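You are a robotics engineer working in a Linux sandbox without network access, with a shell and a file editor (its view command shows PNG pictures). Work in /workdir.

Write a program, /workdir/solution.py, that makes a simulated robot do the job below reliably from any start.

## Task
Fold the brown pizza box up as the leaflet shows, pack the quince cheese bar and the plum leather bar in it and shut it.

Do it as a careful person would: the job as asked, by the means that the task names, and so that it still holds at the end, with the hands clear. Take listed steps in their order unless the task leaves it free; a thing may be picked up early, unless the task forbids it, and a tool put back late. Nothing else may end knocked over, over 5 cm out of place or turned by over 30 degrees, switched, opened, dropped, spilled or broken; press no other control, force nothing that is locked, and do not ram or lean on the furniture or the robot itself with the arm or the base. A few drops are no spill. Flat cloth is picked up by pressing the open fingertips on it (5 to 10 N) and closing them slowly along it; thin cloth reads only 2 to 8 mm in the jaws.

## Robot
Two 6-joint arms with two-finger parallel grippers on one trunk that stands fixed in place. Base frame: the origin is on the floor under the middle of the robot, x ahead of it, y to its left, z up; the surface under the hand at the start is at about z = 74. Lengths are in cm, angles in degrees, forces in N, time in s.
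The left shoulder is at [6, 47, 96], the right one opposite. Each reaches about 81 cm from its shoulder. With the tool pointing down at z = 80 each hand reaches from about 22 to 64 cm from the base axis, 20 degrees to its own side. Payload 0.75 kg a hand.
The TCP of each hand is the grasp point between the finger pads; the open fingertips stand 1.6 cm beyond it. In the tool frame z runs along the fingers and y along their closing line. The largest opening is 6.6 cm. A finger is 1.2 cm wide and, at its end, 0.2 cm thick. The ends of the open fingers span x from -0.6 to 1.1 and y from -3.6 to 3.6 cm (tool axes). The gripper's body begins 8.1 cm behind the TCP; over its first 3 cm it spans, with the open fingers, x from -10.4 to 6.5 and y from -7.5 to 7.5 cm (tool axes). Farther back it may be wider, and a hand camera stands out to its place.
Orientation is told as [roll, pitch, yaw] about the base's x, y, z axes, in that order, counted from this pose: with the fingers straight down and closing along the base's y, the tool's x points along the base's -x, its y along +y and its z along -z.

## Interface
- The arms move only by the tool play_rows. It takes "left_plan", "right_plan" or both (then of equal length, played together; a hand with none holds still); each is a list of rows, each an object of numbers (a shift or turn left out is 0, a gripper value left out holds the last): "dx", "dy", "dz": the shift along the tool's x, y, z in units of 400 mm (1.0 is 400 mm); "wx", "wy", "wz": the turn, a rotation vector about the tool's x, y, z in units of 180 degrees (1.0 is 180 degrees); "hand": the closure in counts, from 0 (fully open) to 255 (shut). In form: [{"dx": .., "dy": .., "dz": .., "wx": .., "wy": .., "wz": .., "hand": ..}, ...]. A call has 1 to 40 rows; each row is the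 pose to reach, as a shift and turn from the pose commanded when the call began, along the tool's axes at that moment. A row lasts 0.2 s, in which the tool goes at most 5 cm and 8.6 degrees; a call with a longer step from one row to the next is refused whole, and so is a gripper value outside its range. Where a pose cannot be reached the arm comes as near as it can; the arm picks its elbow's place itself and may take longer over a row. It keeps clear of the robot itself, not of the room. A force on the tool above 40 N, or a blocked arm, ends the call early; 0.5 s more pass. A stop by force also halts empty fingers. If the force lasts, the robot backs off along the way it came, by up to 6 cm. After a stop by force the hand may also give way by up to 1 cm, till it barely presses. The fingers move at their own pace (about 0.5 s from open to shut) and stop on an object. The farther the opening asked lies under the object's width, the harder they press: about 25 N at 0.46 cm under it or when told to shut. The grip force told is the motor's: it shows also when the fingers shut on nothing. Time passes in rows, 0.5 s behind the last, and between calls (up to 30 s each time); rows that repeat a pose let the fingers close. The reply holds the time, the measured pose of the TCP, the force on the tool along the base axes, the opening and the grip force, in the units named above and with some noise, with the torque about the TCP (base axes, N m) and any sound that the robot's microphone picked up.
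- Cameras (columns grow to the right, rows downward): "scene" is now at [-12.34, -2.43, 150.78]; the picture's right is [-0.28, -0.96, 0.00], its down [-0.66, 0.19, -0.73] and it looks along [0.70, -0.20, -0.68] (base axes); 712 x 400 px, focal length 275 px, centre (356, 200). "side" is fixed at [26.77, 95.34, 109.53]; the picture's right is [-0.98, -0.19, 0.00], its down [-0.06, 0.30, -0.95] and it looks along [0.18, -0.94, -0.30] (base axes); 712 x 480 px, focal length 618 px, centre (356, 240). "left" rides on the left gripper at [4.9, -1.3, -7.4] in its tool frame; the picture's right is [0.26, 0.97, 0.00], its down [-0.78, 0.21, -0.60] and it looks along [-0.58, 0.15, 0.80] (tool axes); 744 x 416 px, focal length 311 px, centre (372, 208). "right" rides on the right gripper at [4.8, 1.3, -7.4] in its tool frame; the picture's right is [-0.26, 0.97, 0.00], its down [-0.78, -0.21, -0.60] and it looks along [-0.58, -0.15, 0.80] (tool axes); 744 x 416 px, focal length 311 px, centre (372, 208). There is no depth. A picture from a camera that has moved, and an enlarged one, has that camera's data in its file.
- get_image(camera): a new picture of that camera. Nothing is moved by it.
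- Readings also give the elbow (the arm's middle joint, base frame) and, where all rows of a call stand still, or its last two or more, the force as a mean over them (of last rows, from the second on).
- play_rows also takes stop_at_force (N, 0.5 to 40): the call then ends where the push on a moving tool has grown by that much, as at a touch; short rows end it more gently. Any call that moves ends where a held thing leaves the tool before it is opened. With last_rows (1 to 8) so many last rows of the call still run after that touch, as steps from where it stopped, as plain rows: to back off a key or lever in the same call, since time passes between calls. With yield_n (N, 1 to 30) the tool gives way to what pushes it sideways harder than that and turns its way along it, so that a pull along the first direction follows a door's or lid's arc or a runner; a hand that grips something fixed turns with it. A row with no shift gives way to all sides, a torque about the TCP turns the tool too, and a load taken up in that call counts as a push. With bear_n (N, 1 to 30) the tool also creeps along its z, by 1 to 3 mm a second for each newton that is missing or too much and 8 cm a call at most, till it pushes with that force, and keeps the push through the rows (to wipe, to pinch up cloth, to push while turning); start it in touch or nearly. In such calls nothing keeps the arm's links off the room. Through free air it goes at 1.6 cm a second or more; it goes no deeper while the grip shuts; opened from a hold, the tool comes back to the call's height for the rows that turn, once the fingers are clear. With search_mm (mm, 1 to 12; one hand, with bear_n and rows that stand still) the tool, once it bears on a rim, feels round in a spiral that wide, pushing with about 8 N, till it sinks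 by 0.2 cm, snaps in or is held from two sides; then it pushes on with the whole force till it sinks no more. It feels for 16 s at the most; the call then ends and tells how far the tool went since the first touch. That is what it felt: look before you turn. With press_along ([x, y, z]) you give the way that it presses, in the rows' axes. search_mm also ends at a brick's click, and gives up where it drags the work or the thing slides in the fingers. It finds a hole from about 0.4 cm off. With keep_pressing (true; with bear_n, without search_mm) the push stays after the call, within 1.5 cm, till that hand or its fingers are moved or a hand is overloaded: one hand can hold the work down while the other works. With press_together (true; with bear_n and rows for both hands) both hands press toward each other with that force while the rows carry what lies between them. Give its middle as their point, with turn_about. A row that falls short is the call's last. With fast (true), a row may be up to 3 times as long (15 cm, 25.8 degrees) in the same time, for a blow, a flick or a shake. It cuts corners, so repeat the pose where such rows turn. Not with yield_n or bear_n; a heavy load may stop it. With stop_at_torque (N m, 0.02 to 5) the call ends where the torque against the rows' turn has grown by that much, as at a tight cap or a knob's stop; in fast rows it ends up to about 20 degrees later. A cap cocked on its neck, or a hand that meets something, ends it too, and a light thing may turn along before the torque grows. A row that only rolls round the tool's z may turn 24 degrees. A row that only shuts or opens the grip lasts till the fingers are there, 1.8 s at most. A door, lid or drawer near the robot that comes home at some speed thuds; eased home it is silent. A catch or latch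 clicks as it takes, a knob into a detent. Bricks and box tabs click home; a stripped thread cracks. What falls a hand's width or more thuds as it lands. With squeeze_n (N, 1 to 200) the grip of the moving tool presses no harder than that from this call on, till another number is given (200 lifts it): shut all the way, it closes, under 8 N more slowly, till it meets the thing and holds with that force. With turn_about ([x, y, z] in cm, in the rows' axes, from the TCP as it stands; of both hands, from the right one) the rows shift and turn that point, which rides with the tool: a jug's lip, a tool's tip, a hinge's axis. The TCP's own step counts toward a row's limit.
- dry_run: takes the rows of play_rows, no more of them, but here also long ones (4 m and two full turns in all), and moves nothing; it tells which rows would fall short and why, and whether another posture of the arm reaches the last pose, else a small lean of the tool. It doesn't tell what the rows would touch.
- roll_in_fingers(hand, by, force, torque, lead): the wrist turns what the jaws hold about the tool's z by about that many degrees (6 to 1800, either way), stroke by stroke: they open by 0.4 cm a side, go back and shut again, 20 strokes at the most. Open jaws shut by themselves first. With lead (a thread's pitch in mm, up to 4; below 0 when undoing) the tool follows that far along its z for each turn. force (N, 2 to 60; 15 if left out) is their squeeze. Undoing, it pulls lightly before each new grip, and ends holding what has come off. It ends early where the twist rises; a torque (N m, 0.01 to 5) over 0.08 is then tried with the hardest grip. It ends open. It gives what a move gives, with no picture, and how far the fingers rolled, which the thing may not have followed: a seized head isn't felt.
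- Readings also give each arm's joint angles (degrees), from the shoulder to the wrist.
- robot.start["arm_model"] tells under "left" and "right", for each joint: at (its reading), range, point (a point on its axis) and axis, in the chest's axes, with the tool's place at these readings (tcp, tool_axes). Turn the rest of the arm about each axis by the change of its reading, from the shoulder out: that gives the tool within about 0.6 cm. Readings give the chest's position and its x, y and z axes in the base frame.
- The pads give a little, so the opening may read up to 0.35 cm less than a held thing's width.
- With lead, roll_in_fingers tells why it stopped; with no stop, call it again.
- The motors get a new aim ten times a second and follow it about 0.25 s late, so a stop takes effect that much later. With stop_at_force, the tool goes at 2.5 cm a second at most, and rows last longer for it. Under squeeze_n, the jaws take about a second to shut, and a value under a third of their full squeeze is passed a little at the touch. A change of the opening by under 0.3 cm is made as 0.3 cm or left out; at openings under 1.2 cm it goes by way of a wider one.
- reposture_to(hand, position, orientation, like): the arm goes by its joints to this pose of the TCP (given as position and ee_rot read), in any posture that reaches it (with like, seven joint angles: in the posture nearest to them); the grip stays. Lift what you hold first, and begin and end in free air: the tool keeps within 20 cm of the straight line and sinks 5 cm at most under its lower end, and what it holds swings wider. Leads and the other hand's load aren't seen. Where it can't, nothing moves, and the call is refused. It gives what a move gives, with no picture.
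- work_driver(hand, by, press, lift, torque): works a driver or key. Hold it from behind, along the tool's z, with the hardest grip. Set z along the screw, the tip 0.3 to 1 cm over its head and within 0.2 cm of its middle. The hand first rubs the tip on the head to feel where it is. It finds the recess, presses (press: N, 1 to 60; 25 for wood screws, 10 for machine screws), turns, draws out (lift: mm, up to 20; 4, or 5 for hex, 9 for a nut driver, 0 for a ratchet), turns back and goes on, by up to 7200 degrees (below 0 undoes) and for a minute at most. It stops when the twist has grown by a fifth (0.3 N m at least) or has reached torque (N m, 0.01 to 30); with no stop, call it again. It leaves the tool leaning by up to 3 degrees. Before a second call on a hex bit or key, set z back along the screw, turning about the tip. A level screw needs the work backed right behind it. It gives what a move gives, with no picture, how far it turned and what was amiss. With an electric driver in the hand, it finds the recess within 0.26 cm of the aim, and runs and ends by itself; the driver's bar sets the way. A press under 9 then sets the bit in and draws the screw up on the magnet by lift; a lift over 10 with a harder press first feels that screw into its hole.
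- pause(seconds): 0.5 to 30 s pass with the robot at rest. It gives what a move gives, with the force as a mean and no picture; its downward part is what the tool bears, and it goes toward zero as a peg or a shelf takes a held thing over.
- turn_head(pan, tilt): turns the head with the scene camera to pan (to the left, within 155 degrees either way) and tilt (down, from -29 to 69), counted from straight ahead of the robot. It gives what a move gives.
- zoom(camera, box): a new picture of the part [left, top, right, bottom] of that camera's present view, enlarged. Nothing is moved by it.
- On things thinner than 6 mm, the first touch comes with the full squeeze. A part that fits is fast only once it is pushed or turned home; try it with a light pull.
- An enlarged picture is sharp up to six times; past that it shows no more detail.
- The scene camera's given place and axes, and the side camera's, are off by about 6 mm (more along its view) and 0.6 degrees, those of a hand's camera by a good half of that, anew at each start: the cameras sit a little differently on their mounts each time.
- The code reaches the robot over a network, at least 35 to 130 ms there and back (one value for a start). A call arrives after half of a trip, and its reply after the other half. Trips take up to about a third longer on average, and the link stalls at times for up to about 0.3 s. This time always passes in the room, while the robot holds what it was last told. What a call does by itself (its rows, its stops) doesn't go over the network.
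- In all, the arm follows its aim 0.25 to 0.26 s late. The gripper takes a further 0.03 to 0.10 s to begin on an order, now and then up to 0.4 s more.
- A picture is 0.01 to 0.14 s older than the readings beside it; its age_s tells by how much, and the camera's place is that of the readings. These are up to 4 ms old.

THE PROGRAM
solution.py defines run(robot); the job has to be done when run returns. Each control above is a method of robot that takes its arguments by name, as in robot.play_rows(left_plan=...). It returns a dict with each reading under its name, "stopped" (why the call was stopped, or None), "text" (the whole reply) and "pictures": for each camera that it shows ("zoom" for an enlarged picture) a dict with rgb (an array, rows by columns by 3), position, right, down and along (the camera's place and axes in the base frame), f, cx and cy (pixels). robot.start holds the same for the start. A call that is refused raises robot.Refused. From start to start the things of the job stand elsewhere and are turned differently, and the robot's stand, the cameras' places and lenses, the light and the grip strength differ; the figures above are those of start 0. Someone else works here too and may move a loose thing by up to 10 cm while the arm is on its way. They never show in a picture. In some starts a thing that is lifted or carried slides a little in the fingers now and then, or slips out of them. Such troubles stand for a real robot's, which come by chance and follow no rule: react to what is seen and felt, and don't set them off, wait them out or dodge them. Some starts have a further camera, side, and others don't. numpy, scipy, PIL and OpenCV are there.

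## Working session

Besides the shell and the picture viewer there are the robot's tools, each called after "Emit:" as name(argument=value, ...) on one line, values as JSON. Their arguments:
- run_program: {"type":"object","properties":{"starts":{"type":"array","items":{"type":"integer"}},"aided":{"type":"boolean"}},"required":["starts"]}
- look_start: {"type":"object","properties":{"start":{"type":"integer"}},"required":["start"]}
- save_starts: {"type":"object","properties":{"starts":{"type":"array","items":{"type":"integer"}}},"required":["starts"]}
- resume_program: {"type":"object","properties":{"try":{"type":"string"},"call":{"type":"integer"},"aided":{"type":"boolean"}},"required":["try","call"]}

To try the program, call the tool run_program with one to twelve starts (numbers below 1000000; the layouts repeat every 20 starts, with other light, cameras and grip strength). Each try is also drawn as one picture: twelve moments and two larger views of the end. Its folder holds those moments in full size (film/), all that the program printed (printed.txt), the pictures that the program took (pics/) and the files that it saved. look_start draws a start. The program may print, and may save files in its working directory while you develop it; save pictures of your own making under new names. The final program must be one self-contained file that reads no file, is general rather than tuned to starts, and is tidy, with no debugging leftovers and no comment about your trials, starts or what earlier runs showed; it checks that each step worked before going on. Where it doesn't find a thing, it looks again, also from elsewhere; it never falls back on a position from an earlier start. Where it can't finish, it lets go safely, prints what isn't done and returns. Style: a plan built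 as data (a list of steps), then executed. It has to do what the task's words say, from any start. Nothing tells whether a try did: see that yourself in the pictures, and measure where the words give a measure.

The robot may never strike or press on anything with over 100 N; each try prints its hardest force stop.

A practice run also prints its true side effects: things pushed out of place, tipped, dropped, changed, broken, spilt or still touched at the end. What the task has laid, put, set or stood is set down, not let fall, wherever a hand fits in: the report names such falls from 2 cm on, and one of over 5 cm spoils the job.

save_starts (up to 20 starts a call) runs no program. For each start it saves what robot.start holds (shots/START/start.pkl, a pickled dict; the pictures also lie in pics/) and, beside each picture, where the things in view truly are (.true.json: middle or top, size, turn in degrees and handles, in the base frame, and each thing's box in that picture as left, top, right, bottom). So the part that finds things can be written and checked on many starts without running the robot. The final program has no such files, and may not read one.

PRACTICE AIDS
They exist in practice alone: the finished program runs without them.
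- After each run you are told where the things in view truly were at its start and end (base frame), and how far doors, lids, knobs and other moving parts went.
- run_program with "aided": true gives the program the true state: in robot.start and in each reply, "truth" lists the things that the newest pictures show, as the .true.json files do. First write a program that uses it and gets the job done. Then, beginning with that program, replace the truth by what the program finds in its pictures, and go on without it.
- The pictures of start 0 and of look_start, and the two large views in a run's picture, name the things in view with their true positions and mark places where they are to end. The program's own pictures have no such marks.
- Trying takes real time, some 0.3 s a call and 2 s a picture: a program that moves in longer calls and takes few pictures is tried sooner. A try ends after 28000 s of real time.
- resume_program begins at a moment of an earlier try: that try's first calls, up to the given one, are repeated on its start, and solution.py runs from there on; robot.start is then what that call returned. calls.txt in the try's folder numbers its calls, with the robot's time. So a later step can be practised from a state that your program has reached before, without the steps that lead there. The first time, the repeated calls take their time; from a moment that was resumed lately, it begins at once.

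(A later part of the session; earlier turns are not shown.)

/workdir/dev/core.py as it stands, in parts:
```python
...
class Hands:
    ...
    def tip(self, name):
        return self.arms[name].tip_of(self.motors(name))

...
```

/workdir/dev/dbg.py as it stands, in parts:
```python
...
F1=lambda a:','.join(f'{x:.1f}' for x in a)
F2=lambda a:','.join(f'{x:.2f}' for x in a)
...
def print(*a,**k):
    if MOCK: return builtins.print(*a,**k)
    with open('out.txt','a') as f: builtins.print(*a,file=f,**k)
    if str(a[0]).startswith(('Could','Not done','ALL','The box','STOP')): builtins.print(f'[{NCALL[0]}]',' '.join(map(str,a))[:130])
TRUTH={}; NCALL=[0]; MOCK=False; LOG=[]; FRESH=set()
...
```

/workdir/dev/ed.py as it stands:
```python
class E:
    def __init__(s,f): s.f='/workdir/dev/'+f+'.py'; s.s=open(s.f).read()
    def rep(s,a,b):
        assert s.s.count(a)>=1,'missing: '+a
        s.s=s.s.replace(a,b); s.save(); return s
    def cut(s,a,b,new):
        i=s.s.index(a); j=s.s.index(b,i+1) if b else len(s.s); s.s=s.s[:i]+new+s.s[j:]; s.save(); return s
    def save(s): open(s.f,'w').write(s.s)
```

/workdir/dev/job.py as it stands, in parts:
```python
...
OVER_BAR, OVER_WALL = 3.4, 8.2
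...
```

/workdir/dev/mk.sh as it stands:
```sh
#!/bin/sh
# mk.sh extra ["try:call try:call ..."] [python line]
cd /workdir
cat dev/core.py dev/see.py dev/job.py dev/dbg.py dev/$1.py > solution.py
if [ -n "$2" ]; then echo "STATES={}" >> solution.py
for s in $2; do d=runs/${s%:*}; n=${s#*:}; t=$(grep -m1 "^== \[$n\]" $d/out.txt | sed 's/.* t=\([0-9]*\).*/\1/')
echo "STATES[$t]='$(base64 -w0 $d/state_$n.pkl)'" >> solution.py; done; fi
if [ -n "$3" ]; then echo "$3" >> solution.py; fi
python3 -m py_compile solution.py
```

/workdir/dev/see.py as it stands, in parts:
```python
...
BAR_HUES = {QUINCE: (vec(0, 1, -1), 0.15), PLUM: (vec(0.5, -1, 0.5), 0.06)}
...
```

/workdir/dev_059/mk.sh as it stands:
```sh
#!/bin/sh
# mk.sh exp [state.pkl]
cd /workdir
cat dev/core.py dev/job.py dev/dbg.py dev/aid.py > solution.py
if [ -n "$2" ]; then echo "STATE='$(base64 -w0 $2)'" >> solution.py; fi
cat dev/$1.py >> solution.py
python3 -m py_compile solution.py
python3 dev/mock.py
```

Emit:
resume_program(try="092_start77", call=577, aided=true)

```text
start 77: the program ran to its end; ended at 1274 s after 102 calls; force stops 0; side effects: quince bar was dropped, not set down; quince cheese bar was let fall 7 cm into its place; picture: runs/110_start77/film.png
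truly, at the start (base frame, cm): brown pizza box middle [30.2, 8.2, 74.1], turned 9.0 degrees; quince cheese bar middle [28.9, -15.8, 74.8], turned -88.0 degrees; brown pizza box inside top [30.2, 8.4, 74.3], turned 9.0 degrees; plum leather bar middle [44.4, -15.1, 74.8], turned 90.0 degrees; brown pizza box right side middle [41.1, 10.0, 74.1], turned to -0.0 degrees (shut 90.0, open 0.0); brown pizza box back wall middle [28.3, 19.6, 74.1], turned to -0.0 degrees (shut 90.0, open 0.0); brown pizza box right back ear middle [39.3, 21.1, 74.1], turned to 0.0 degrees (shut 90.0, open 0.0); brown pizza box inner wall middle [33.1, -9.6, 74.1], turned to -0.0 degrees (shut 90.0, open 0.0); brown pizza box wall top middle [32.6, -6.4, 74.1], turned to -0.0 degrees (shut 90.0, open 0.0); brown pizza box front wall middle [32.0, -3.2, 74.1], turned to -0.0 degrees (shut 90.0, open 0.0); brown pizza box left side middle [19.3, 6.4, 74.1], turned to -0.0 degrees (shut 90.0, open 0.0); brown pizza box right front ear middle [42.9, -1.1, 74.1], turned to -0.0 degrees (shut 90.0, open 0.0); brown pizza box left back ear middle [17.5, 17.6, 74.1], turned to 0.0 degrees (shut 90.0, open 0.0); brown pizza box left front ear middle [21.1, -4.7, 74.1], turned to -0.0 degrees (shut 90.0, open 0.0); brown pizza box lid middle [26.6, 30.5, 74.1], turned to 0.0 degrees (shut 90.0, open 0.0); brown pizza box right lid wing middle [36.3, 32.5, 74.1], turned to 0.0 degrees (shut 90.0, open 0.0)
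truly, at the end (base frame, cm): brown pizza box middle [35.1, -12.1, 74.1], turned 6.0 degrees; quince cheese bar middle [38.0, -12.1, 75.1], turned 22.0 degrees; plum leather bar middle [32.2, -12.1, 75.1], turned 8.0 degrees; brown pizza box wall top middle [35.9, -20.4, 80.0], turned to 83.3 degrees (shut 90.0, open 0.0); brown pizza box front wall middle [36.0, -20.7, 77.1], turned to 89.6 degrees (shut 90.0, open 0.0); brown pizza box inner wall middle [35.9, -20.0, 77.2], turned to 96.0 degrees (shut 90.0, open 0.0); brown pizza box lid flap middle [35.9, -19.6, 76.9], turned to 86.6 degrees (shut 90.0, open 0.0); brown pizza box lid middle [35.1, -11.5, 79.6], turned to 93.4 degrees (shut 90.0, open 0.0); brown pizza box left side middle [27.0, -12.9, 77.1], turned to 89.6 degrees (shut 90.0, open 0.0); brown pizza box left lid wing middle [27.5, -12.5, 77.3], turned to 92.5 degrees (shut 90.0, open 0.0); pizza box leaflet middle [63.3, 35.4, 87.3], turned -74.0 degrees; brown pizza box right lid wing middle [42.6, -11.0, 77.4], turned to 94.2 degrees (shut 90.0, open 0.0); brown pizza box right side middle [43.2, -11.3, 77.1], turned to 89.6 degrees (shut 90.0, open 0.0); brown pizza box left back ear middle [29.1, -4.3, 77.1], turned to 89.8 degrees (shut 90.0, open 0.0); brown pizza box back wall middle [34.3, -3.4, 77.1], turned to 88.9 degrees (shut 90.0, open 0.0); brown pizza box right back ear middle [39.5, -3.3, 77.1], turned to 89.5 degrees (shut 90.0, open 0.0)
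truly, parts that move: brown pizza box right side turns from 90 (shut) to 0 (open) degrees: -0 at the start, -0 to 89.6 on the way, 89.6 at the end; brown pizza box back wall turns from 90 (shut) to 0 (open) degrees: -0 at the start, -0 to 90.4 on the way, 88.9 at the end; brown pizza box right back ear turns from 90 (shut) to 0 (open) degrees: 0 at the start, 0 to 91.1 on the way, 89.5 at the end; brown pizza box inner wall turns from 90 (shut) to 0 (open) degrees: -0 at the start, -0 to 96.9 on the way, 96 at the end; brown pizza box wall top turns from 90 (shut) to 0 (open) degrees: -0 at the start, -0 to 83.7 on the way, 83.3 at the end; brown pizza box front wall turns from 90 (shut) to 0 (open) degrees: -0 at the start, -0 to 90.1 on the way, 89.6 at the end; brown pizza box left side turns from 90 (shut) to 0 (open) degrees: -0 at the start, -0 to 89.6 on the way, 89.6 at the end; brown pizza box right front ear turns from 90 (shut) to 0 (open) degrees: -0 at the start, -0 to 89.6 on the way, 89.6 at the end
[578] quin uv 12.7,-22.0 z 0.8 yaw -94 tilt 0 fresh
[589] Could not pack the quince cheese bar at this go: staged drop
[593] quin uv 4.6,-0.1 z 1.1 yaw 11 tilt 0 fresh
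[594] plum uv 19.6,-6.2 z 0.8 yaw -5 tilt 0 fresh
[615] plum uv -2.7,0.5 z 1.1 yaw -0 tilt 0 fresh
[623] lie quin 4 39.9,-11.5,107.7,1.2,0.2,-2.3 0.021 true 39.9,-11.6,107.3,1.1,0.0
[623] quin uv 4.6,-0.1 z 1.1 yaw 11 tilt 0 fresh
[634] plum uv -2.7,0.5 z 1.1 yaw -0 tilt 0 fresh
[642] lie quin 4 38.7,-11.4,-62.8,1.2,0.0,-0.3 0.023 true 38.7,-11.5,117.3,1.1,0.0
[642] quin uv 3.4,0.1 z 1.1 yaw 21 tilt 0 fresh
[651] plum uv -2.9,0.4 z 1.1 yaw 2 tilt 0 fresh
[652] quin uv 2.8,-0.1 z 1.1 yaw 17 tilt 0 fresh
[679] ALL DONE | BW=89 FBE=90 FFE=90 FLW=94 FaS=90 FW=90 IW=96 L=93 LF=87 NBE=90 NFE=90 NLW=92 NS=90 WT=83 @35.1,-12.1 6 t0
```

```bash
cd /workdir && cat >> dev/z2.py <<'EOF'
EOF
cat > dev/z3.py <<'EOF'

_show=show
def show(h,tag,*names):
    _show(h,tag,*names)
    if tag in('carry','put'):
        for n in BAR_HUES:
            t=TRUTH.get(n)
            if t: print('      ',n[:4],F1(t['centre']),t['yaw'],t.get('tilt'),'fresh' if n in FRESH else 'old','tip',F1(h.tip('right')[0]),'z',F2(h.tip('right')[1][:,2]))
EOF
sh dev/mk.sh z3
```

```text
(no output)
```

Emit:
run_program(starts=[133], aided=true)

```text
start 133: the program ran to its end; ended at 1275 s after 677 calls; force stops 1, the hardest at 41 N; side effects: none; picture: runs/111_start133/film.png
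truly, at the start (base frame, cm): brown pizza box middle [46.0, 1.3, 74.1], turned -4.0 degrees; quince cheese bar middle [31.7, -21.9, 74.8], turned 4.0 degrees; brown pizza box inside top [46.0, 1.5, 74.3], turned -4.0 degrees; plum leather bar middle [54.9, -30.7, 74.8], turned 13.0 degrees; brown pizza box left side middle [35.0, 2.0, 74.1], turned to -0.0 degrees (shut 90.0, open 0.0); brown pizza box left back ear middle [35.7, 13.2, 74.1], turned to 0.0 degrees (shut 90.0, open 0.0); brown pizza box inner wall middle [44.8, -16.7, 74.1], turned to -0.0 degrees (shut 90.0, open 0.0); brown pizza box wall top middle [45.0, -13.5, 74.1], turned to -0.0 degrees (shut 90.0, open 0.0); brown pizza box back wall middle [46.7, 12.8, 74.1], turned to -0.0 degrees (shut 90.0, open 0.0); brown pizza box left front ear middle [34.2, -9.2, 74.1], turned to -0.0 degrees (shut 90.0, open 0.0); brown pizza box front wall middle [45.3, -10.3, 74.1], turned to -0.0 degrees (shut 90.0, open 0.0); brown pizza box left lid wing middle [37.5, 24.9, 74.1], turned to 0.0 degrees (shut 90.0, open 0.0); brown pizza box lid middle [47.5, 23.9, 74.1], turned to 0.0 degrees (shut 90.0, open 0.0); brown pizza box right front ear middle [56.3, -10.7, 74.1], turned to -0.0 degrees (shut 90.0, open 0.0); brown pizza box right side middle [57.0, 0.6, 74.1], turned to -0.0 degrees (shut 90.0, open 0.0); brown pizza box right back ear middle [57.8, 11.8, 74.1], turned to 0.0 degrees (shut 90.0, open 0.0)
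truly, at the end (base frame, cm): brown pizza box middle [35.1, -12.8, 74.1], turned 4.0 degrees; quince cheese bar middle [38.0, -12.5, 75.1], turned -177.0 degrees; brown pizza box inside top [35.1, -12.7, 74.3], turned 4.0 degrees; plum leather bar middle [32.2, -12.7, 75.1], turned 3.0 degrees; brown pizza box wall top middle [35.6, -21.2, 80.0], turned to 83.9 degrees (shut 90.0, open 0.0); brown pizza box left front ear middle [30.4, -21.5, 77.1], turned to 89.6 degrees (shut 90.0, open 0.0); brown pizza box front wall middle [35.6, -21.5, 77.1], turned to 89.5 degrees (shut 90.0, open 0.0); brown pizza box lid flap middle [35.6, -20.4, 77.5], turned to 87.9 degrees (shut 90.0, open 0.0); brown pizza box inner wall middle [35.6, -20.8, 77.2], turned to 95.4 degrees (shut 90.0, open 0.0); brown pizza box right front ear middle [40.8, -20.8, 77.1], turned to 89.6 degrees (shut 90.0, open 0.0); brown pizza box lid middle [35.0, -12.1, 80.0], turned to 91.9 degrees (shut 90.0, open 0.0); brown pizza box left lid wing middle [27.7, -13.0, 77.7], turned to 96.9 degrees (shut 90.0, open 0.0); brown pizza box left side middle [26.9, -13.3, 77.1], turned to 89.6 degrees (shut 90.0, open 0.0); brown pizza box right lid wing middle [42.5, -12.0, 77.7], turned to 95.5 degrees (shut 90.0, open 0.0); brown pizza box right side middle [43.2, -12.3, 77.1], turned to 89.6 degrees (shut 90.0, open 0.0); brown pizza box left back ear middle [29.4, -4.9, 77.1], turned to 91.0 degrees (shut 90.0, open 0.0)
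truly, parts that move: brown pizza box left side turns from 90 (shut) to 0 (open) degrees: -0 at the start, -0 to 149.9 on the way, 89.6 at the end; brown pizza box left back ear turns from 90 (shut) to 0 (open) degrees: 0 at the start, -29.1 to 172 on the way, 91 at the end; brown pizza box inner wall turns from 90 (shut) to 0 (open) degrees: -0 at the start, -0 to 103.2 on the way, 95.4 at the end; brown pizza box wall top turns from 90 (shut) to 0 (open) degrees: -0 at the start, -0.3 to 97 on the way, 83.9 at the end; brown pizza box back wall turns from 90 (shut) to 0 (open) degrees: -0 at the start, -2.4 to 90.5 on the way, 87.9 at the end; brown pizza box left front ear turns from 90 (shut) to 0 (open) degrees: -0 at the start, -29 to 172 on the way, 89.6 at the end; brown pizza box front wall turns from 90 (shut) to 0 (open) degrees: -0 at the start, -2.2 to 90.5 on the way, 89.5 at the end; brown pizza box left lid wing turns from 90 (shut) to 0 (open) degrees: 0 at the start, 0 to 172 on the way, 96.9 at the end
[677] The box is folded, packed and shut.
```

```bash
cd /workdir; grep -n -A3 "TEXT.*limit" runs/111_start133/out.txt | cut -c1-260; sed -n '/== .* pack the quince/,$p' runs/111_start133/out.txt | sed 's/| BW.*@/@/' | cut -c1-200
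```

```text
118:  [293] TEXT stopped in row 2 (right hand): the force on the tool passed its limit at 41 N (the readings are from
119-  [293] at stop r:e 1.4,-0.1,-5.4 F -4,-4,2 o5.05 | FBE=-21 FFE=-21 FaS=87 NS=79 @39.0,-4.6 7 t0
120-  [299] look 40.0,-3.8,8.0 err -0.0,0.0,0.0 mis 0.001 NS=42
121-== [299] fold the near side up t=521 | FBE=-21 FFE=-21 FaS=87 NS=43 @39.7,-4.5 7 t0
== [622] pack the quince cheese bar t=1170 @35.1,-13.4 3 t0
  bar q 34.6,-44.2,0.0 0.85 true 34.3,-44.0,-0.0
  [628] carry r:e -0.2,-0.0,-0.2 F 1,0,6 o4.57 @35.1,-13.4 3 t0
       quin 33.3,-44.6,74.8 89.0 0 fresh tip 34.0,-44.0,74.1 z -0.00,-0.00,-1.00
       plum 55.1,-30.9,74.8 -2.0 0 fresh tip 34.0,-44.0,74.1 z -0.00,-0.00,-1.00
  [629] carry r:e -0.3,-0.1,-0.3 F -8,-4,1 o4.57 @35.1,-13.4 3 t0
       quin 35.2,-30.7,77.9 130.0 0 fresh tip 35.7,-30.2,77.1 z -0.01,0.00,-1.00
       plum 55.1,-30.9,74.8 -2.0 0 fresh tip 35.7,-30.2,77.1 z -0.01,0.00,-1.00
  [630] carry r:e -0.3,-0.3,-0.3 F -9,-10,0 o4.57 @35.1,-13.4 3 t0
       quin 37.6,-13.0,82.6 -177.0 1 fresh tip 38.1,-12.6,81.9 z -0.01,0.00,-1.00
       plum 55.1,-30.9,74.8 -2.0 0 fresh tip 38.1,-12.6,81.9 z -0.01,0.00,-1.00
  [631] put r:e -0.1,-0.2,-0.1 F -1,-1,7 o4.57 @35.1,-13.4 3 t0
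       quin 37.7,-12.9,75.2 -177.0 0 fresh tip 38.2,-12.5,74.4 z -0.01,0.00,-1.00
       plum 55.1,-30.9,74.8 -2.0 0 fresh tip 38.2,-12.5,74.4 z -0.01,0.00,-1.00
  [634] look 35.6,-12.8,4.4 err 0.0,0.1,-0.2 mis 0.001 WT=79(84) IW=102(96) FFE=93(90) NFE=93(90)
  bar q 38.2,-12.4,-90.0 0.78 true 38.2,-12.3,-86.0
  bar p 55.8,-30.0,-90.0 0.84 true 55.9,-30.0,89.0
  bar q 38.2,-12.4,-90.0 0.78 true 38.2,-12.3,-86.0
  bar p 55.8,-30.0,-90.0 0.85 true 55.9,-30.0,89.0
== [636] pack the plum leather bar beside it t=1193 @35.1,-13.4 3 t0
  bar p 55.8,-30.4,87.0 0.82 true 55.9,-30.0,89.0
  [642] carry r:e -0.1,-0.2,-0.1 F 9,4,5 o4.57 @35.1,-13.4 3 t0
       quin 37.7,-12.9,75.1 -177.0 0 fresh tip 55.7,-30.2,74.3 z -0.00,-0.00,-1.00
       plum 55.0,-30.9,74.8 -1.0 0 fresh tip 55.7,-30.2,74.3 z -0.00,-0.00,-1.00
  [643] carry r:e -0.1,-0.1,0.0 F 13,8,-7 o4.57 @35.1,-13.4 3 t0
       quin 37.7,-12.9,75.1 -177.0 0 fresh tip 47.0,-23.6,77.4 z 0.00,-0.01,-1.00
       plum 46.4,-24.1,78.0 0.0 0 fresh tip 47.0,-23.6,77.4 z 0.00,-0.01,-1.00
  [644] carry r:e -0.1,-0.1,-0.1 F 6,8,-6 o4.57 @35.1,-13.4 3 t0
       quin 37.7,-12.9,75.1 -177.0 0 fresh tip 32.7,-12.8,82.1 z 0.00,-0.00,-1.00
       plum 32.2,-13.1,82.6 3.0 0 fresh tip 32.7,-12.8,82.1 z 0.00,-0.00,-1.00
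  [645] put r:e -0.0,-0.0,0.1 F 1,1,7 o4.57 @35.1,-13.4 3 t0
       quin 37.7,-12.9,75.1 -177.0 0 fresh tip 32.7,-12.8,74.6 z 0.01,-0.00,-1.00
       plum 32.2,-13.1,75.2 3.0 0 fresh tip 32.7,-12.8,74.6 z 0.01,-0.00,-1.00
  [648] look 35.6,-12.8,4.2 err 0.0,0.0,-0.1 mis 0.003 WT=79(84) IW=102(96) FFE=93(90) NFE=93(90)
  bar q 39.0,-12.4,-90.0 0.81 true 38.5,-12.3,-86.0
  bar p 33.0,-12.4,-90.0 0.84 true 32.7,-12.6,-86.0
  bar q 39.0,-12.4,-90.0 0.81 true 38.5,-12.3,-86.0
  bar p 33.0,-12.4,-90.0 0.85 true 32.7,-12.6,-86.0
== [650] shut the lid t=1220 @35.1,-13.4 3 t0
  [656] taken r:e 0.0,0.1,0.0 F 4,2,6 o0.83 @35.1,-13.2 3 t0
  [660] up l:e 0.3,0.1,-0.0 F -9,13,-0 o0.0 @35.1,-13.2 3 t0
  [666] low l:e 0.1,-0.0,0.3 F -7,12,4 o0.0 r:e -0.1,-0.1,-0.2 F 6,2,-4 o0.0 @35.1,-13.2 3 t0
  [667] look 35.6,-12.7,4.1 err 0.0,-0.0,0.1 mis 0.000 WT=79(84) IW=102(95) BW=90 L=64 FFE=93(90) NFE=93(90)
  [670] pushed l:e -0.0,0.2,0.1 F 9,-15,-4 o0.0 r:e 0.4,-0.3,0.0 F -7,-6,4 o0.0 @35.1,-13.2 3 t0
  [671] in l:e 0.0,0.3,-0.0 F -9,15,5 o0.0 r:e 0.6,-0.1,0.0 F 2,-2,4 o0.0 @35.1,-12.8 4 t0
  [673] shut l:e -0.1,-0.1,0.6 F -4,6,7 o0.0 @35.1,-12.8 4 t0
  [675] lid 90 l:e -0.2,0.1,-0.2 F 10,-16,-7 o0.0 @35.1,-12.8 4 t0
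  [677] look 35.6,-12.3,4.5 err 0.0,-0.0,-0.5 mis 0.000 IW=109(95) BW=88 L=92 LF=92(88) FFE=95(90) NFE=94(90)
The box is folded, packed and shut.
```

```bash
cd /workdir && cat > tmp/e2.py <<'EOF'
import sys; sys.path.insert(0,'/workdir/dev')
from ed import E
e=E('job')
e.rep('''OVER_BAR, OVER_WALL = 3.4, 8.2
''','''OVER_BAR, OVER_WALL = 3.4, 8.2
RISE_AT = 23.0  # a bar is carried low till it is this far from its place, where it still clears the box's corners
''')
e.rep('max(0, 1 - 18 / max(far, 1))','max(0, 1 - RISE_AT / max(far, 1))')
e.rep('level = OVER_BAR if far > 18 else clear','level = OVER_BAR if far > RISE_AT else clear')
EOF
python3 tmp/e2.py; grep -n "def take_along" -A22 dev/job.py; sed -n 105,124p runs/111_start133/out.txt | cut -c1-220; cat dev/final.py; uptime
```

```text
807:    def take_along(self, name, stages):
808-        """Grips a bar and carries it; if the arm is stopped on the way, the bar is put back."""
809-        h, (above, take, lift, across, lower, leave) = self.hands, stages
810-        self.set_down.discard(name)
811-        self.confirm()
812-        h.move("right", above[1], *take, pace=1.2, squeeze_n=6)
813-        self.goes[name, "grip"] = 0
814-        for leg, pace in ((lift, 2.5), (across, 2.0), (lower, 1.0)):
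815-            show(h, "carry", "right")
816-            if not self.holds_bar():
817-                raise Failed(f"the {name} is not between the fingers")
818-            try:
819-                h.move("right", *leg, pace=pace)
820-            except Failed:
821-                if self.holds_bar() and leg is not lower:
822-                    h.move("right", *lift[::-1], take[-1], pace=1.5)
823-                raise
824-        show(h, "put", "right")
825-        h.move("right", *leave, pace=1.5, jolts=1)
826-        self.set_down.add(name)
827-
828-    def room_needed(self):
829-        """How far each cell of the map is from where the box will lie or slide."""
  [255] fold r:e 0.1,-0.2,-0.2 F -8,-5,22 o5.3 | FBE=-21 FFE=-21 FaS=87 NS=70 @38.2,-4.9 6 t0
  [259] look 38.7,-4.2,7.4 err -0.0,0.0,0.0 mis 0.001 NS=21
== [259] fold the near side up t=438 | FBE=-21 FFE=-21 FaS=87 NS=21 @38.4,-4.8 6 t0
  [266] bite r:e -0.1,-0.3,0.1 F -3,-3,18 o5.71 | FBE=-21 FFE=-21 FaS=87 NS=22 @38.3,-4.9 6 t0
  [267] fold r:e 0.1,-0.4,-0.2 F -7,-2,19 o5.2 | FBE=-21 FFE=-21 FaS=87 NS=73 @38.4,-4.9 7 t0
  [271] look 38.9,-4.2,7.6 err -0.0,0.0,-0.0 mis 0.001 NS=20
== [271] fold the near side up t=465 | FBE=-21 FFE=-21 FaS=87 NS=21 @38.6,-4.8 7 t0
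  [280] bite r:e -0.0,-0.2,0.1 F 0,-2,21 o5.73 | FBE=-21 FFE=-21 FaS=87 NS=21 @38.5,-4.8 7 t0
  [281] fold r:e -0.2,-0.3,-0.2 F -9,-3,23 o5.12 | FBE=-21 FFE=-21 FaS=87 NS=70 @38.6,-4.8 7 t0
  [285] look 39.2,-4.0,8.0 err -0.0,0.0,0.0 mis 0.001 NS=32
== [285] fold the near side up t=493 | FBE=-21 FFE=-21 FaS=87 NS=33 @38.9,-4.7 7 t0
  [291] bite r:e -0.0,-0.1,0.1 F -5,-5,20 o5.68 | FBE=-21 FFE=-21 FaS=87 NS=33 @38.8,-4.7 7 t0
  [292] fold r:e -0.3,-0.3,-0.1 F -12,-6,23 o4.35 | FBE=-21 FFE=-21 FaS=87 NS=88 @38.9,-4.7 7 t0
  [293] TEXT stopped in row 2 (right hand): the force on the tool passed its limit at 41 N (the readings are from
  [293] at stop r:e 1.4,-0.1,-5.4 F -4,-4,2 o5.05 | FBE=-21 FFE=-21 FaS=87 NS=79 @39.0,-4.6 7 t0
  [299] look 40.0,-3.8,8.0 err -0.0,0.0,0.0 mis 0.001 NS=42
== [299] fold the near side up t=521 | FBE=-21 FFE=-21 FaS=87 NS=43 @39.7,-4.5 7 t0
  [308] bite r:e 0.1,-0.3,0.0 F -2,-2,16 o5.34 | FBE=-21 FFE=-21 FaS=87 NS=48 @39.6,-4.6 7 t0
  [309] fold r:e 0.1,-0.4,-0.4 F -10,-3,19 o2.72 | FBE=-21 FFE=-21 FaS=87 NS=118 @39.5,-4.6 7 t0
  [313] look 40.4,-3.8,8.3 err -0.0,0.0,0.0 mis 0.001 NS=59
"""Builds the clean solution.py from core + see + job."""
import ast, re, sys
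DOC = '''"""Folds the brown pizza box up as its leaflet shows, packs the two bars in it and shuts it.

The head camera finds the flat blank and the bars, and the hands' cameras measure the arms' errors against the blank.
PLAN, at the end of the file, lists the steps in the leaflet's order. After each go at a step, a model of the box is
fitted to a new picture, and the step is repeated till it is seen to be done. Lengths are in cm, angles in degrees.
"""
'''
src = ''.join(open(f'/workdir/dev/{n}.py').read() for n in ('core', 'see', 'job'))
debug = re.compile(r'^\s*(show|note|note_look|note_seen|note_confirm|note_sight|note_fit|note_bar|note_lie|mark)\(')
src = DOC + ''.join(l for l in src.splitlines(True) if not debug.match(l))
out = sys.argv[1] if len(sys.argv) > 1 else '/workdir/solution.py'
open(out, 'w').write(src)
tree = ast.parse(src)
names = [n.id for n in ast.walk(tree) if isinstance(n, ast.Name) and isinstance(n.ctx, ast.Load)]
attrs = [n.attr for n in ast.walk(tree) if isinstance(n, ast.Attribute) and isinstance(n.ctx, ast.Load)]
for n in ast.walk(tree):
    if isinstance(n, ast.FunctionDef):
        if n.name not in names + attrs + ['run', '__init__']: print('unused def', n.name)
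        loads = {m.id for m in ast.walk(n) if isinstance(m, ast.Name) and isinstance(m.ctx, ast.Load)} | {m.target.id for m in ast.walk(n) if isinstance(m, ast.AugAssign) and isinstance(m.target, ast.Name)}
        stores = {m.id for m in ast.walk(n) if isinstance(m, ast.Name) and isinstance(m.ctx, ast.Store)} | {a.arg for a in n.args.args}
        if stores - loads - {'_', 'self'}: print('unused in', n.name, stores - loads - {'_', 'self'})
    if isinstance(n, ast.Attribute) and isinstance(n.ctx, ast.Store) and n.attr not in attrs: print('unused attr', n.attr)
for n in tree.body:
    if isinstance(n, ast.Assign):
        for m in ast.walk(n):
            if isinstance(m, ast.Name) and isinstance(m.ctx, ast.Store) and m.id not in names: print('unused global', m.id)
    if isinstance(n, (ast.Import, ast.ImportFrom)):
        for a in n.names:
            if (a.asname or a.name) not in names: print('unused import', a.name)
import builtins
defined = {n.name for n in ast.walk(tree) if isinstance(n, (ast.FunctionDef, ast.ClassDef))} | {n.id for n in ast.walk(tree) if isinstance(n, ast.Name) and isinstance(n.ctx, ast.Store)} | {n.arg for n in ast.walk(tree) if isinstance(n, ast.arg)} | {a.asname or a.name for n in ast.walk(tree) if isinstance(n, (ast.Import, ast.ImportFrom)) for a in n.names} | {n.name for n in ast.walk(tree) if isinstance(n, ast.ExceptHandler)} | set(dir(builtins))
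print('undefined', set(names) - defined, len(src.splitlines()), 'lines')
 14:41:21 up 1 day,  3:44,  0 users,  load average: 0.08, 0.05, 0.01
```

```bash
cd /workdir && python3 dev/final.py && cp solution.py tmp/final_c.py && md5sum solution.py && grep -n "show\|note_\|TODO\|run [0-9]" solution.py | head
```

```text
unused global _
undefined set() 1944 lines
658c4665d736e84b9709f02e34caa510  solution.py
1:"""Folds the brown pizza box up as its leaflet shows, packs the two bars in it and shuts it.
385:    """Where edge points show in a picture, and the outward normals of the edges there."""
744:# ---------------------------------------------------------------- the folds as a picture shows them
751:    """Which rim points lie on cut edges across the flutes; those show as dark dashed lines."""
795:        shown = np.flatnonzero((facing > 0.2) & in_view(view, points))
796:        shown = shown[depth_of_card(view, placement, pixels[shown]) > depth[shown] - 0.3]
797:        dark = sample(self.lines, pixels[None, shown])[0] if len(shown) else 0.0
799:        return pixel ** 2 * float(np.vdot(self.card, self.cover(placement))) + 0.6 * ((dark - 0.2) * np.minimum(facing[shown], 0.8)).sum()
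820:        """The share of the box's shape in which the picture shows table."""
1252:        """Corrects the head camera's place so that it shows the flat blank at its pose."""
```

Emit:
run_program(starts=[140,141,142,143,148,149,151,152,153,154,157,159])

```text
start 140: the program ran to its end; ended at 1262 s after 636 calls; force stops 0; side effects: none; picture: runs/112_start140/film.png
truly, at the start (base frame, cm): brown pizza box middle [42.2, 10.4, 74.1], turned -10.0 degrees; quince cheese bar middle [37.3, -24.0, 74.8], turned -64.0 degrees; brown pizza box inside top [42.2, 10.5, 74.3], turned -10.0 degrees; plum leather bar middle [63.2, -18.3, 74.8], turned -99.0 degrees; brown pizza box left side middle [31.3, 12.3, 74.1], turned to -0.0 degrees (shut 90.0, open 0.0); brown pizza box left front ear middle [29.3, 1.3, 74.1], turned to -0.0 degrees (shut 90.0, open 0.0); brown pizza box left back ear middle [33.3, 23.4, 74.1], turned to 0.0 degrees (shut 90.0, open 0.0); brown pizza box inner wall middle [39.0, -7.4, 74.1], turned to -0.0 degrees (shut 90.0, open 0.0); brown pizza box wall top middle [39.5, -4.2, 74.1], turned to -0.0 degrees (shut 90.0, open 0.0); brown pizza box front wall middle [40.1, -1.0, 74.1], turned to -0.0 degrees (shut 90.0, open 0.0); brown pizza box back wall middle [44.2, 21.8, 74.1], turned to -0.0 degrees (shut 90.0, open 0.0); brown pizza box left lid wing middle [36.5, 34.8, 74.1], turned to 0.0 degrees (shut 90.0, open 0.0); brown pizza box right side middle [53.1, 8.4, 74.1], turned to -0.0 degrees (shut 90.0, open 0.0); brown pizza box right front ear middle [51.0, -2.7, 74.1], turned to -0.0 degrees (shut 90.0, open 0.0); brown pizza box lid middle [46.2, 32.6, 74.1], turned to 0.0 degrees (shut 90.0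, open 0.0); brown pizza box right back ear middle [55.0, 19.5, 74.1], turned to 0.0 degrees (shut 90.0, open 0.0)
truly, at the end (base frame, cm): brown pizza box middle [35.0, -12.9, 74.1], turned 3.0 degrees; quince cheese bar middle [38.2, -12.6, 75.1], turned 1.0 degrees; brown pizza box inside top [35.0, -12.7, 74.3], turned 3.0 degrees; plum leather bar middle [32.2, -12.8, 75.1], turned -180.0 degrees; brown pizza box wall top middle [35.4, -21.2, 80.0], turned to 83.6 degrees (shut 90.0, open 0.0); brown pizza box left front ear middle [30.2, -21.5, 77.1], turned to 89.6 degrees (shut 90.0, open 0.0); brown pizza box front wall middle [35.4, -21.6, 77.1], turned to 89.6 degrees (shut 90.0, open 0.0); brown pizza box inner wall middle [35.4, -20.8, 77.2], turned to 95.7 degrees (shut 90.0, open 0.0); brown pizza box lid flap middle [35.4, -20.4, 77.3], turned to 87.0 degrees (shut 90.0, open 0.0); brown pizza box right front ear middle [40.6, -21.0, 77.1], turned to 89.6 degrees (shut 90.0, open 0.0); brown pizza box lid middle [35.0, -12.2, 79.8], turned to 92.9 degrees (shut 90.0, open 0.0); brown pizza box left lid wing middle [27.5, -12.9, 77.6], turned to 95.1 degrees (shut 90.0, open 0.0); brown pizza box left side middle [26.8, -13.3, 77.1], turned to 89.6 degrees (shut 90.0, open 0.0); brown pizza box right lid wing middle [42.4, -12.1, 77.6], turned to 96.0 degrees (shut 90.0, open 0.0); brown pizza box right side middle [43.1, -12.5, 77.1], turned to 89.8 degrees (shut 90.0, open 0.0); brown pizza box left back ear middle [29.4, -4.9, 77.1], turned to 90.7 degrees (shut 90.0, open 0.0)
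truly, parts that move: brown pizza box left side turns from 90 (shut) to 0 (open) degrees: -0 at the start, -0 to 150.9 on the way, 89.6 at the end; brown pizza box left front ear turns from 90 (shut) to 0 (open) degrees: -0 at the start, -32.5 to 172 on the way, 89.6 at the end; brown pizza box left back ear turns from 90 (shut) to 0 (open) degrees: 0 at the start, -32.8 to 172 on the way, 90.7 at the end; brown pizza box inner wall turns from 90 (shut) to 0 (open) degrees: -0 at the start, -0 to 104.4 on the way, 95.7 at the end; brown pizza box wall top turns from 90 (shut) to 0 (open) degrees: -0 at the start, -0.3 to 97.1 on the way, 83.6 at the end; brown pizza box front wall turns from 90 (shut) to 0 (open) degrees: -0 at the start, -1.2 to 90.4 on the way, 89.6 at the end; brown pizza box back wall turns from 90 (shut) to 0 (open) degrees: -0 at the start, -4.4 to 90.5 on the way, 88 at the end; brown pizza box left lid wing turns from 90 (shut) to 0 (open) degrees: 0 at the start, 0 to 172 on the way, 95.1 at the end
The box is folded, packed and shut.

start 141: the program ran to its end; ended at 1285 s after 661 calls; force stops 0; side effects: none; picture: runs/112_start141/film.png
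truly, at the start (base frame, cm): brown pizza box middle [28.3, 23.7, 74.1], turned 15.0 degrees; quince cheese bar middle [32.9, -3.7, 74.8], turned -55.0 degrees; brown pizza box inside top [28.2, 23.9, 74.3], turned 15.0 degrees; plum leather bar middle [44.8, -9.4, 74.8], turned 150.0 degrees; brown pizza box inner wall middle [32.9, 6.3, 74.1], turned to -0.0 degrees (shut 90.0, open 0.0); brown pizza box wall top middle [32.1, 9.4, 74.1], turned to -0.0 degrees (shut 90.0, open 0.0); brown pizza box front wall middle [31.3, 12.5, 74.1], turned to -0.0 degrees (shut 90.0, open 0.0); brown pizza box left front ear middle [20.5, 10.0, 74.1], turned to -0.0 degrees (shut 90.0, open 0.0); brown pizza box right front ear middle [41.9, 15.7, 74.1], turned to -0.0 degrees (shut 90.0, open 0.0); brown pizza box left side middle [17.6, 20.9, 74.1], turned to -0.0 degrees (shut 90.0, open 0.0); brown pizza box right back ear middle [36.1, 37.4, 74.1], turned to 0.0 degrees (shut 90.0, open 0.0); brown pizza box right side middle [39.0, 26.6, 74.1], turned to -0.0 degrees (shut 90.0, open 0.0); brown pizza box back wall middle [25.3, 34.9, 74.1], turned to -0.0 degrees (shut 90.0, open 0.0); pizza box leaflet middle [66.3, 21.5, 87.3], turned -87.0 degrees; brown pizza box right lid wing middle [32.0, 48.5, 74.1], turned to 0.0 degrees (shut 90.0, open 0.0); brown pizza box lid middle [22.5, 45.6, 74.1], turned to -0.0 degrees (shut 90.0, open 0.0)
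truly, at the end (base frame, cm): brown pizza box middle [35.8, -12.4, 74.1], turned 4.0 degrees; quince cheese bar middle [38.8, -12.0, 75.1], turned 5.0 degrees; brown pizza box inside top [35.7, -12.3, 74.3], turned 4.0 degrees; plum leather bar middle [33.0, -12.4, 75.1], turned -176.0 degrees; brown pizza box wall top middle [36.3, -20.8, 80.0], turned to 82.9 degrees (shut 90.0, open 0.0); brown pizza box left front ear middle [31.1, -21.1, 77.1], turned to 89.6 degrees (shut 90.0, open 0.0); brown pizza box front wall middle [36.4, -21.1, 77.1], turned to 89.6 degrees (shut 90.0, open 0.0); brown pizza box inner wall middle [36.3, -20.4, 77.2], turned to 96.4 degrees (shut 90.0, open 0.0); brown pizza box lid flap middle [36.3, -20.0, 76.9], turned to 87.4 degrees (shut 90.0, open 0.0); brown pizza box right front ear middle [41.6, -20.4, 77.1], turned to 89.6 degrees (shut 90.0, open 0.0); brown pizza box lid middle [35.7, -11.9, 79.6], turned to 92.7 degrees (shut 90.0, open 0.0); brown pizza box left side middle [27.6, -13.0, 77.1], turned to 89.6 degrees (shut 90.0, open 0.0); brown pizza box left lid wing middle [28.3, -12.7, 77.4], turned to 96.2 degrees (shut 90.0, open 0.0); brown pizza box right lid wing middle [43.3, -11.6, 77.4], turned to 93.2 degrees (shut 90.0, open 0.0); brown pizza box right side middle [43.9, -11.8, 77.1], turned to 89.5 degrees (shut 90.0, open 0.0); brown pizza box left back ear middle [30.0, -4.6, 77.1], turned to 91.9 degrees (shut 90.0, open 0.0)
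truly, parts that move: brown pizza box inner wall turns from 90 (shut) to 0 (open) degrees: -0 at the start, -0 to 108.5 on the way, 96.4 at the end; brown pizza box wall top turns from 90 (shut) to 0 (open) degrees: -0 at the start, -0.3 to 96.9 on the way, 82.9 at the end; brown pizza box front wall turns from 90 (shut) to 0 (open) degrees: -0 at the start, -2.4 to 90.4 on the way, 89.6 at the end; brown pizza box left front ear turns from 90 (shut) to 0 (open) degrees: -0 at the start, -29.2 to 172 on the way, 89.6 at the end; brown pizza box right front ear turns from 90 (shut) to 0 (open) degrees: -0 at the start, -42.4 to 172 on the way, 89.6 at the end; brown pizza box left side turns from 90 (shut) to 0 (open) degrees: -0 at the start, -0 to 149.9 on the way, 89.6 at the end; brown pizza box right back ear turns from 90 (shut) to 0 (open) degrees: 0 at the start, -42.7 to 172 on the way, 91.4 at the end; brown pizza box right side turns from 90 (shut) to 0 (open) degrees: -0 at the start, -0 to 153.3 on the way, 89.5 at the end
Could not move the bars out of the way at this go: the quince cheese bar is not between the fingers
The box is folded, packed and shut.

start 142: the program ran to its end; ended at 163 s after 151 calls; force stops 0; side effects: none; picture: runs/112_start142/film.png
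truly, at the start (base frame, cm): brown pizza box middle [43.5, 22.1, 74.1], turned 16.0 degrees; quince cheese bar middle [33.9, -9.5, 74.8], turned -86.0 degrees; brown pizza box inside top [43.4, 22.2, 74.3], turned 16.0 degrees; plum leather bar middle [47.1, -7.2, 74.8], turned 124.0 degrees; brown pizza box left side middle [32.8, 19.1, 74.1], turned to -0.0 degrees (shut 90.0, open 0.0); brown pizza box left back ear middle [29.8, 29.9, 74.1], turned to 0.0 degrees (shut 90.0, open 0.0); brown pizza box left front ear middle [35.9, 8.2, 74.1], turned to -0.0 degrees (shut 90.0, open 0.0); brown pizza box back wall middle [40.4, 33.2, 74.1], turned to -0.0 degrees (shut 90.0, open 0.0); brown pizza box front wall middle [46.6, 10.9, 74.1], turned to -0.0 degrees (shut 90.0, open 0.0); brown pizza box wall top middle [47.5, 7.8, 74.1], turned to -0.0 degrees (shut 90.0, open 0.0); brown pizza box right side middle [54.1, 25.1, 74.1], turned to -0.0 degrees (shut 90.0, open 0.0); brown pizza box inner wall middle [48.3, 4.7, 74.1], turned to -0.0 degrees (shut 90.0, open 0.0); brown pizza box right back ear middle [51.1, 35.9, 74.1], turned to 0.0 degrees (shut 90.0, open 0.0); brown pizza box right front ear middle [57.2, 14.2, 74.1], turned to -0.0 degrees (shut 90.0, open 0.0); brown pizza box left lid wing middle [27.7, 41.5, 74.1], turned to 0.0 degrees (shut 90.0, open 0.0); brown pizza box lid middle [37.4, 43.9, 74.1], turned to 0.0 degrees (shut 90.0, open 0.0)
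truly, at the end (base frame, cm): brown pizza box middle [43.5, 22.1, 74.1], turned 16.0 degrees; quince cheese bar middle [33.9, -9.5, 74.8], turned -86.0 degrees; brown pizza box inside top [43.4, 22.2, 74.3], turned 16.0 degrees; plum leather bar middle [47.1, -7.2, 74.8], turned 124.0 degrees; brown pizza box left lid wing middle [27.7, 41.5, 74.1], turned to 0.0 degrees (shut 90.0, open 0.0); brown pizza box left back ear middle [29.8, 29.9, 74.1], turned to 0.0 degrees (shut 90.0, open 0.0); brown pizza box lid middle [37.4, 43.9, 74.1], turned to 0.0 degrees (shut 90.0, open 0.0); brown pizza box back wall middle [40.4, 33.2, 74.1], turned to -0.0 degrees (shut 90.0, open 0.0); brown pizza box lid flap middle [34.5, 54.0, 74.1], turned to 0.0 degrees (shut 90.0, open 0.0); brown pizza box right lid wing middle [46.9, 46.9, 74.1], turned to 0.0 degrees (shut 90.0, open 0.0); brown pizza box left side middle [32.8, 19.1, 74.1], turned to -0.0 degrees (shut 90.0, open 0.0); brown pizza box right back ear middle [51.1, 35.9, 74.1], turned to 0.0 degrees (shut 90.0, open 0.0); brown pizza box right side middle [54.1, 25.1, 74.1], turned to -0.0 degrees (shut 90.0, open 0.0); brown pizza box left front ear middle [35.9, 8.2, 74.1], turned to -0.0 degrees (shut 90.0, open 0.0); brown pizza box front wall middle [46.6, 10.9, 74.1], turned to -0.0 degrees (shut 90.0, open 0.0); pizza box leaflet middle [68.7, 35.2, 87.3], turned -88.0 degrees
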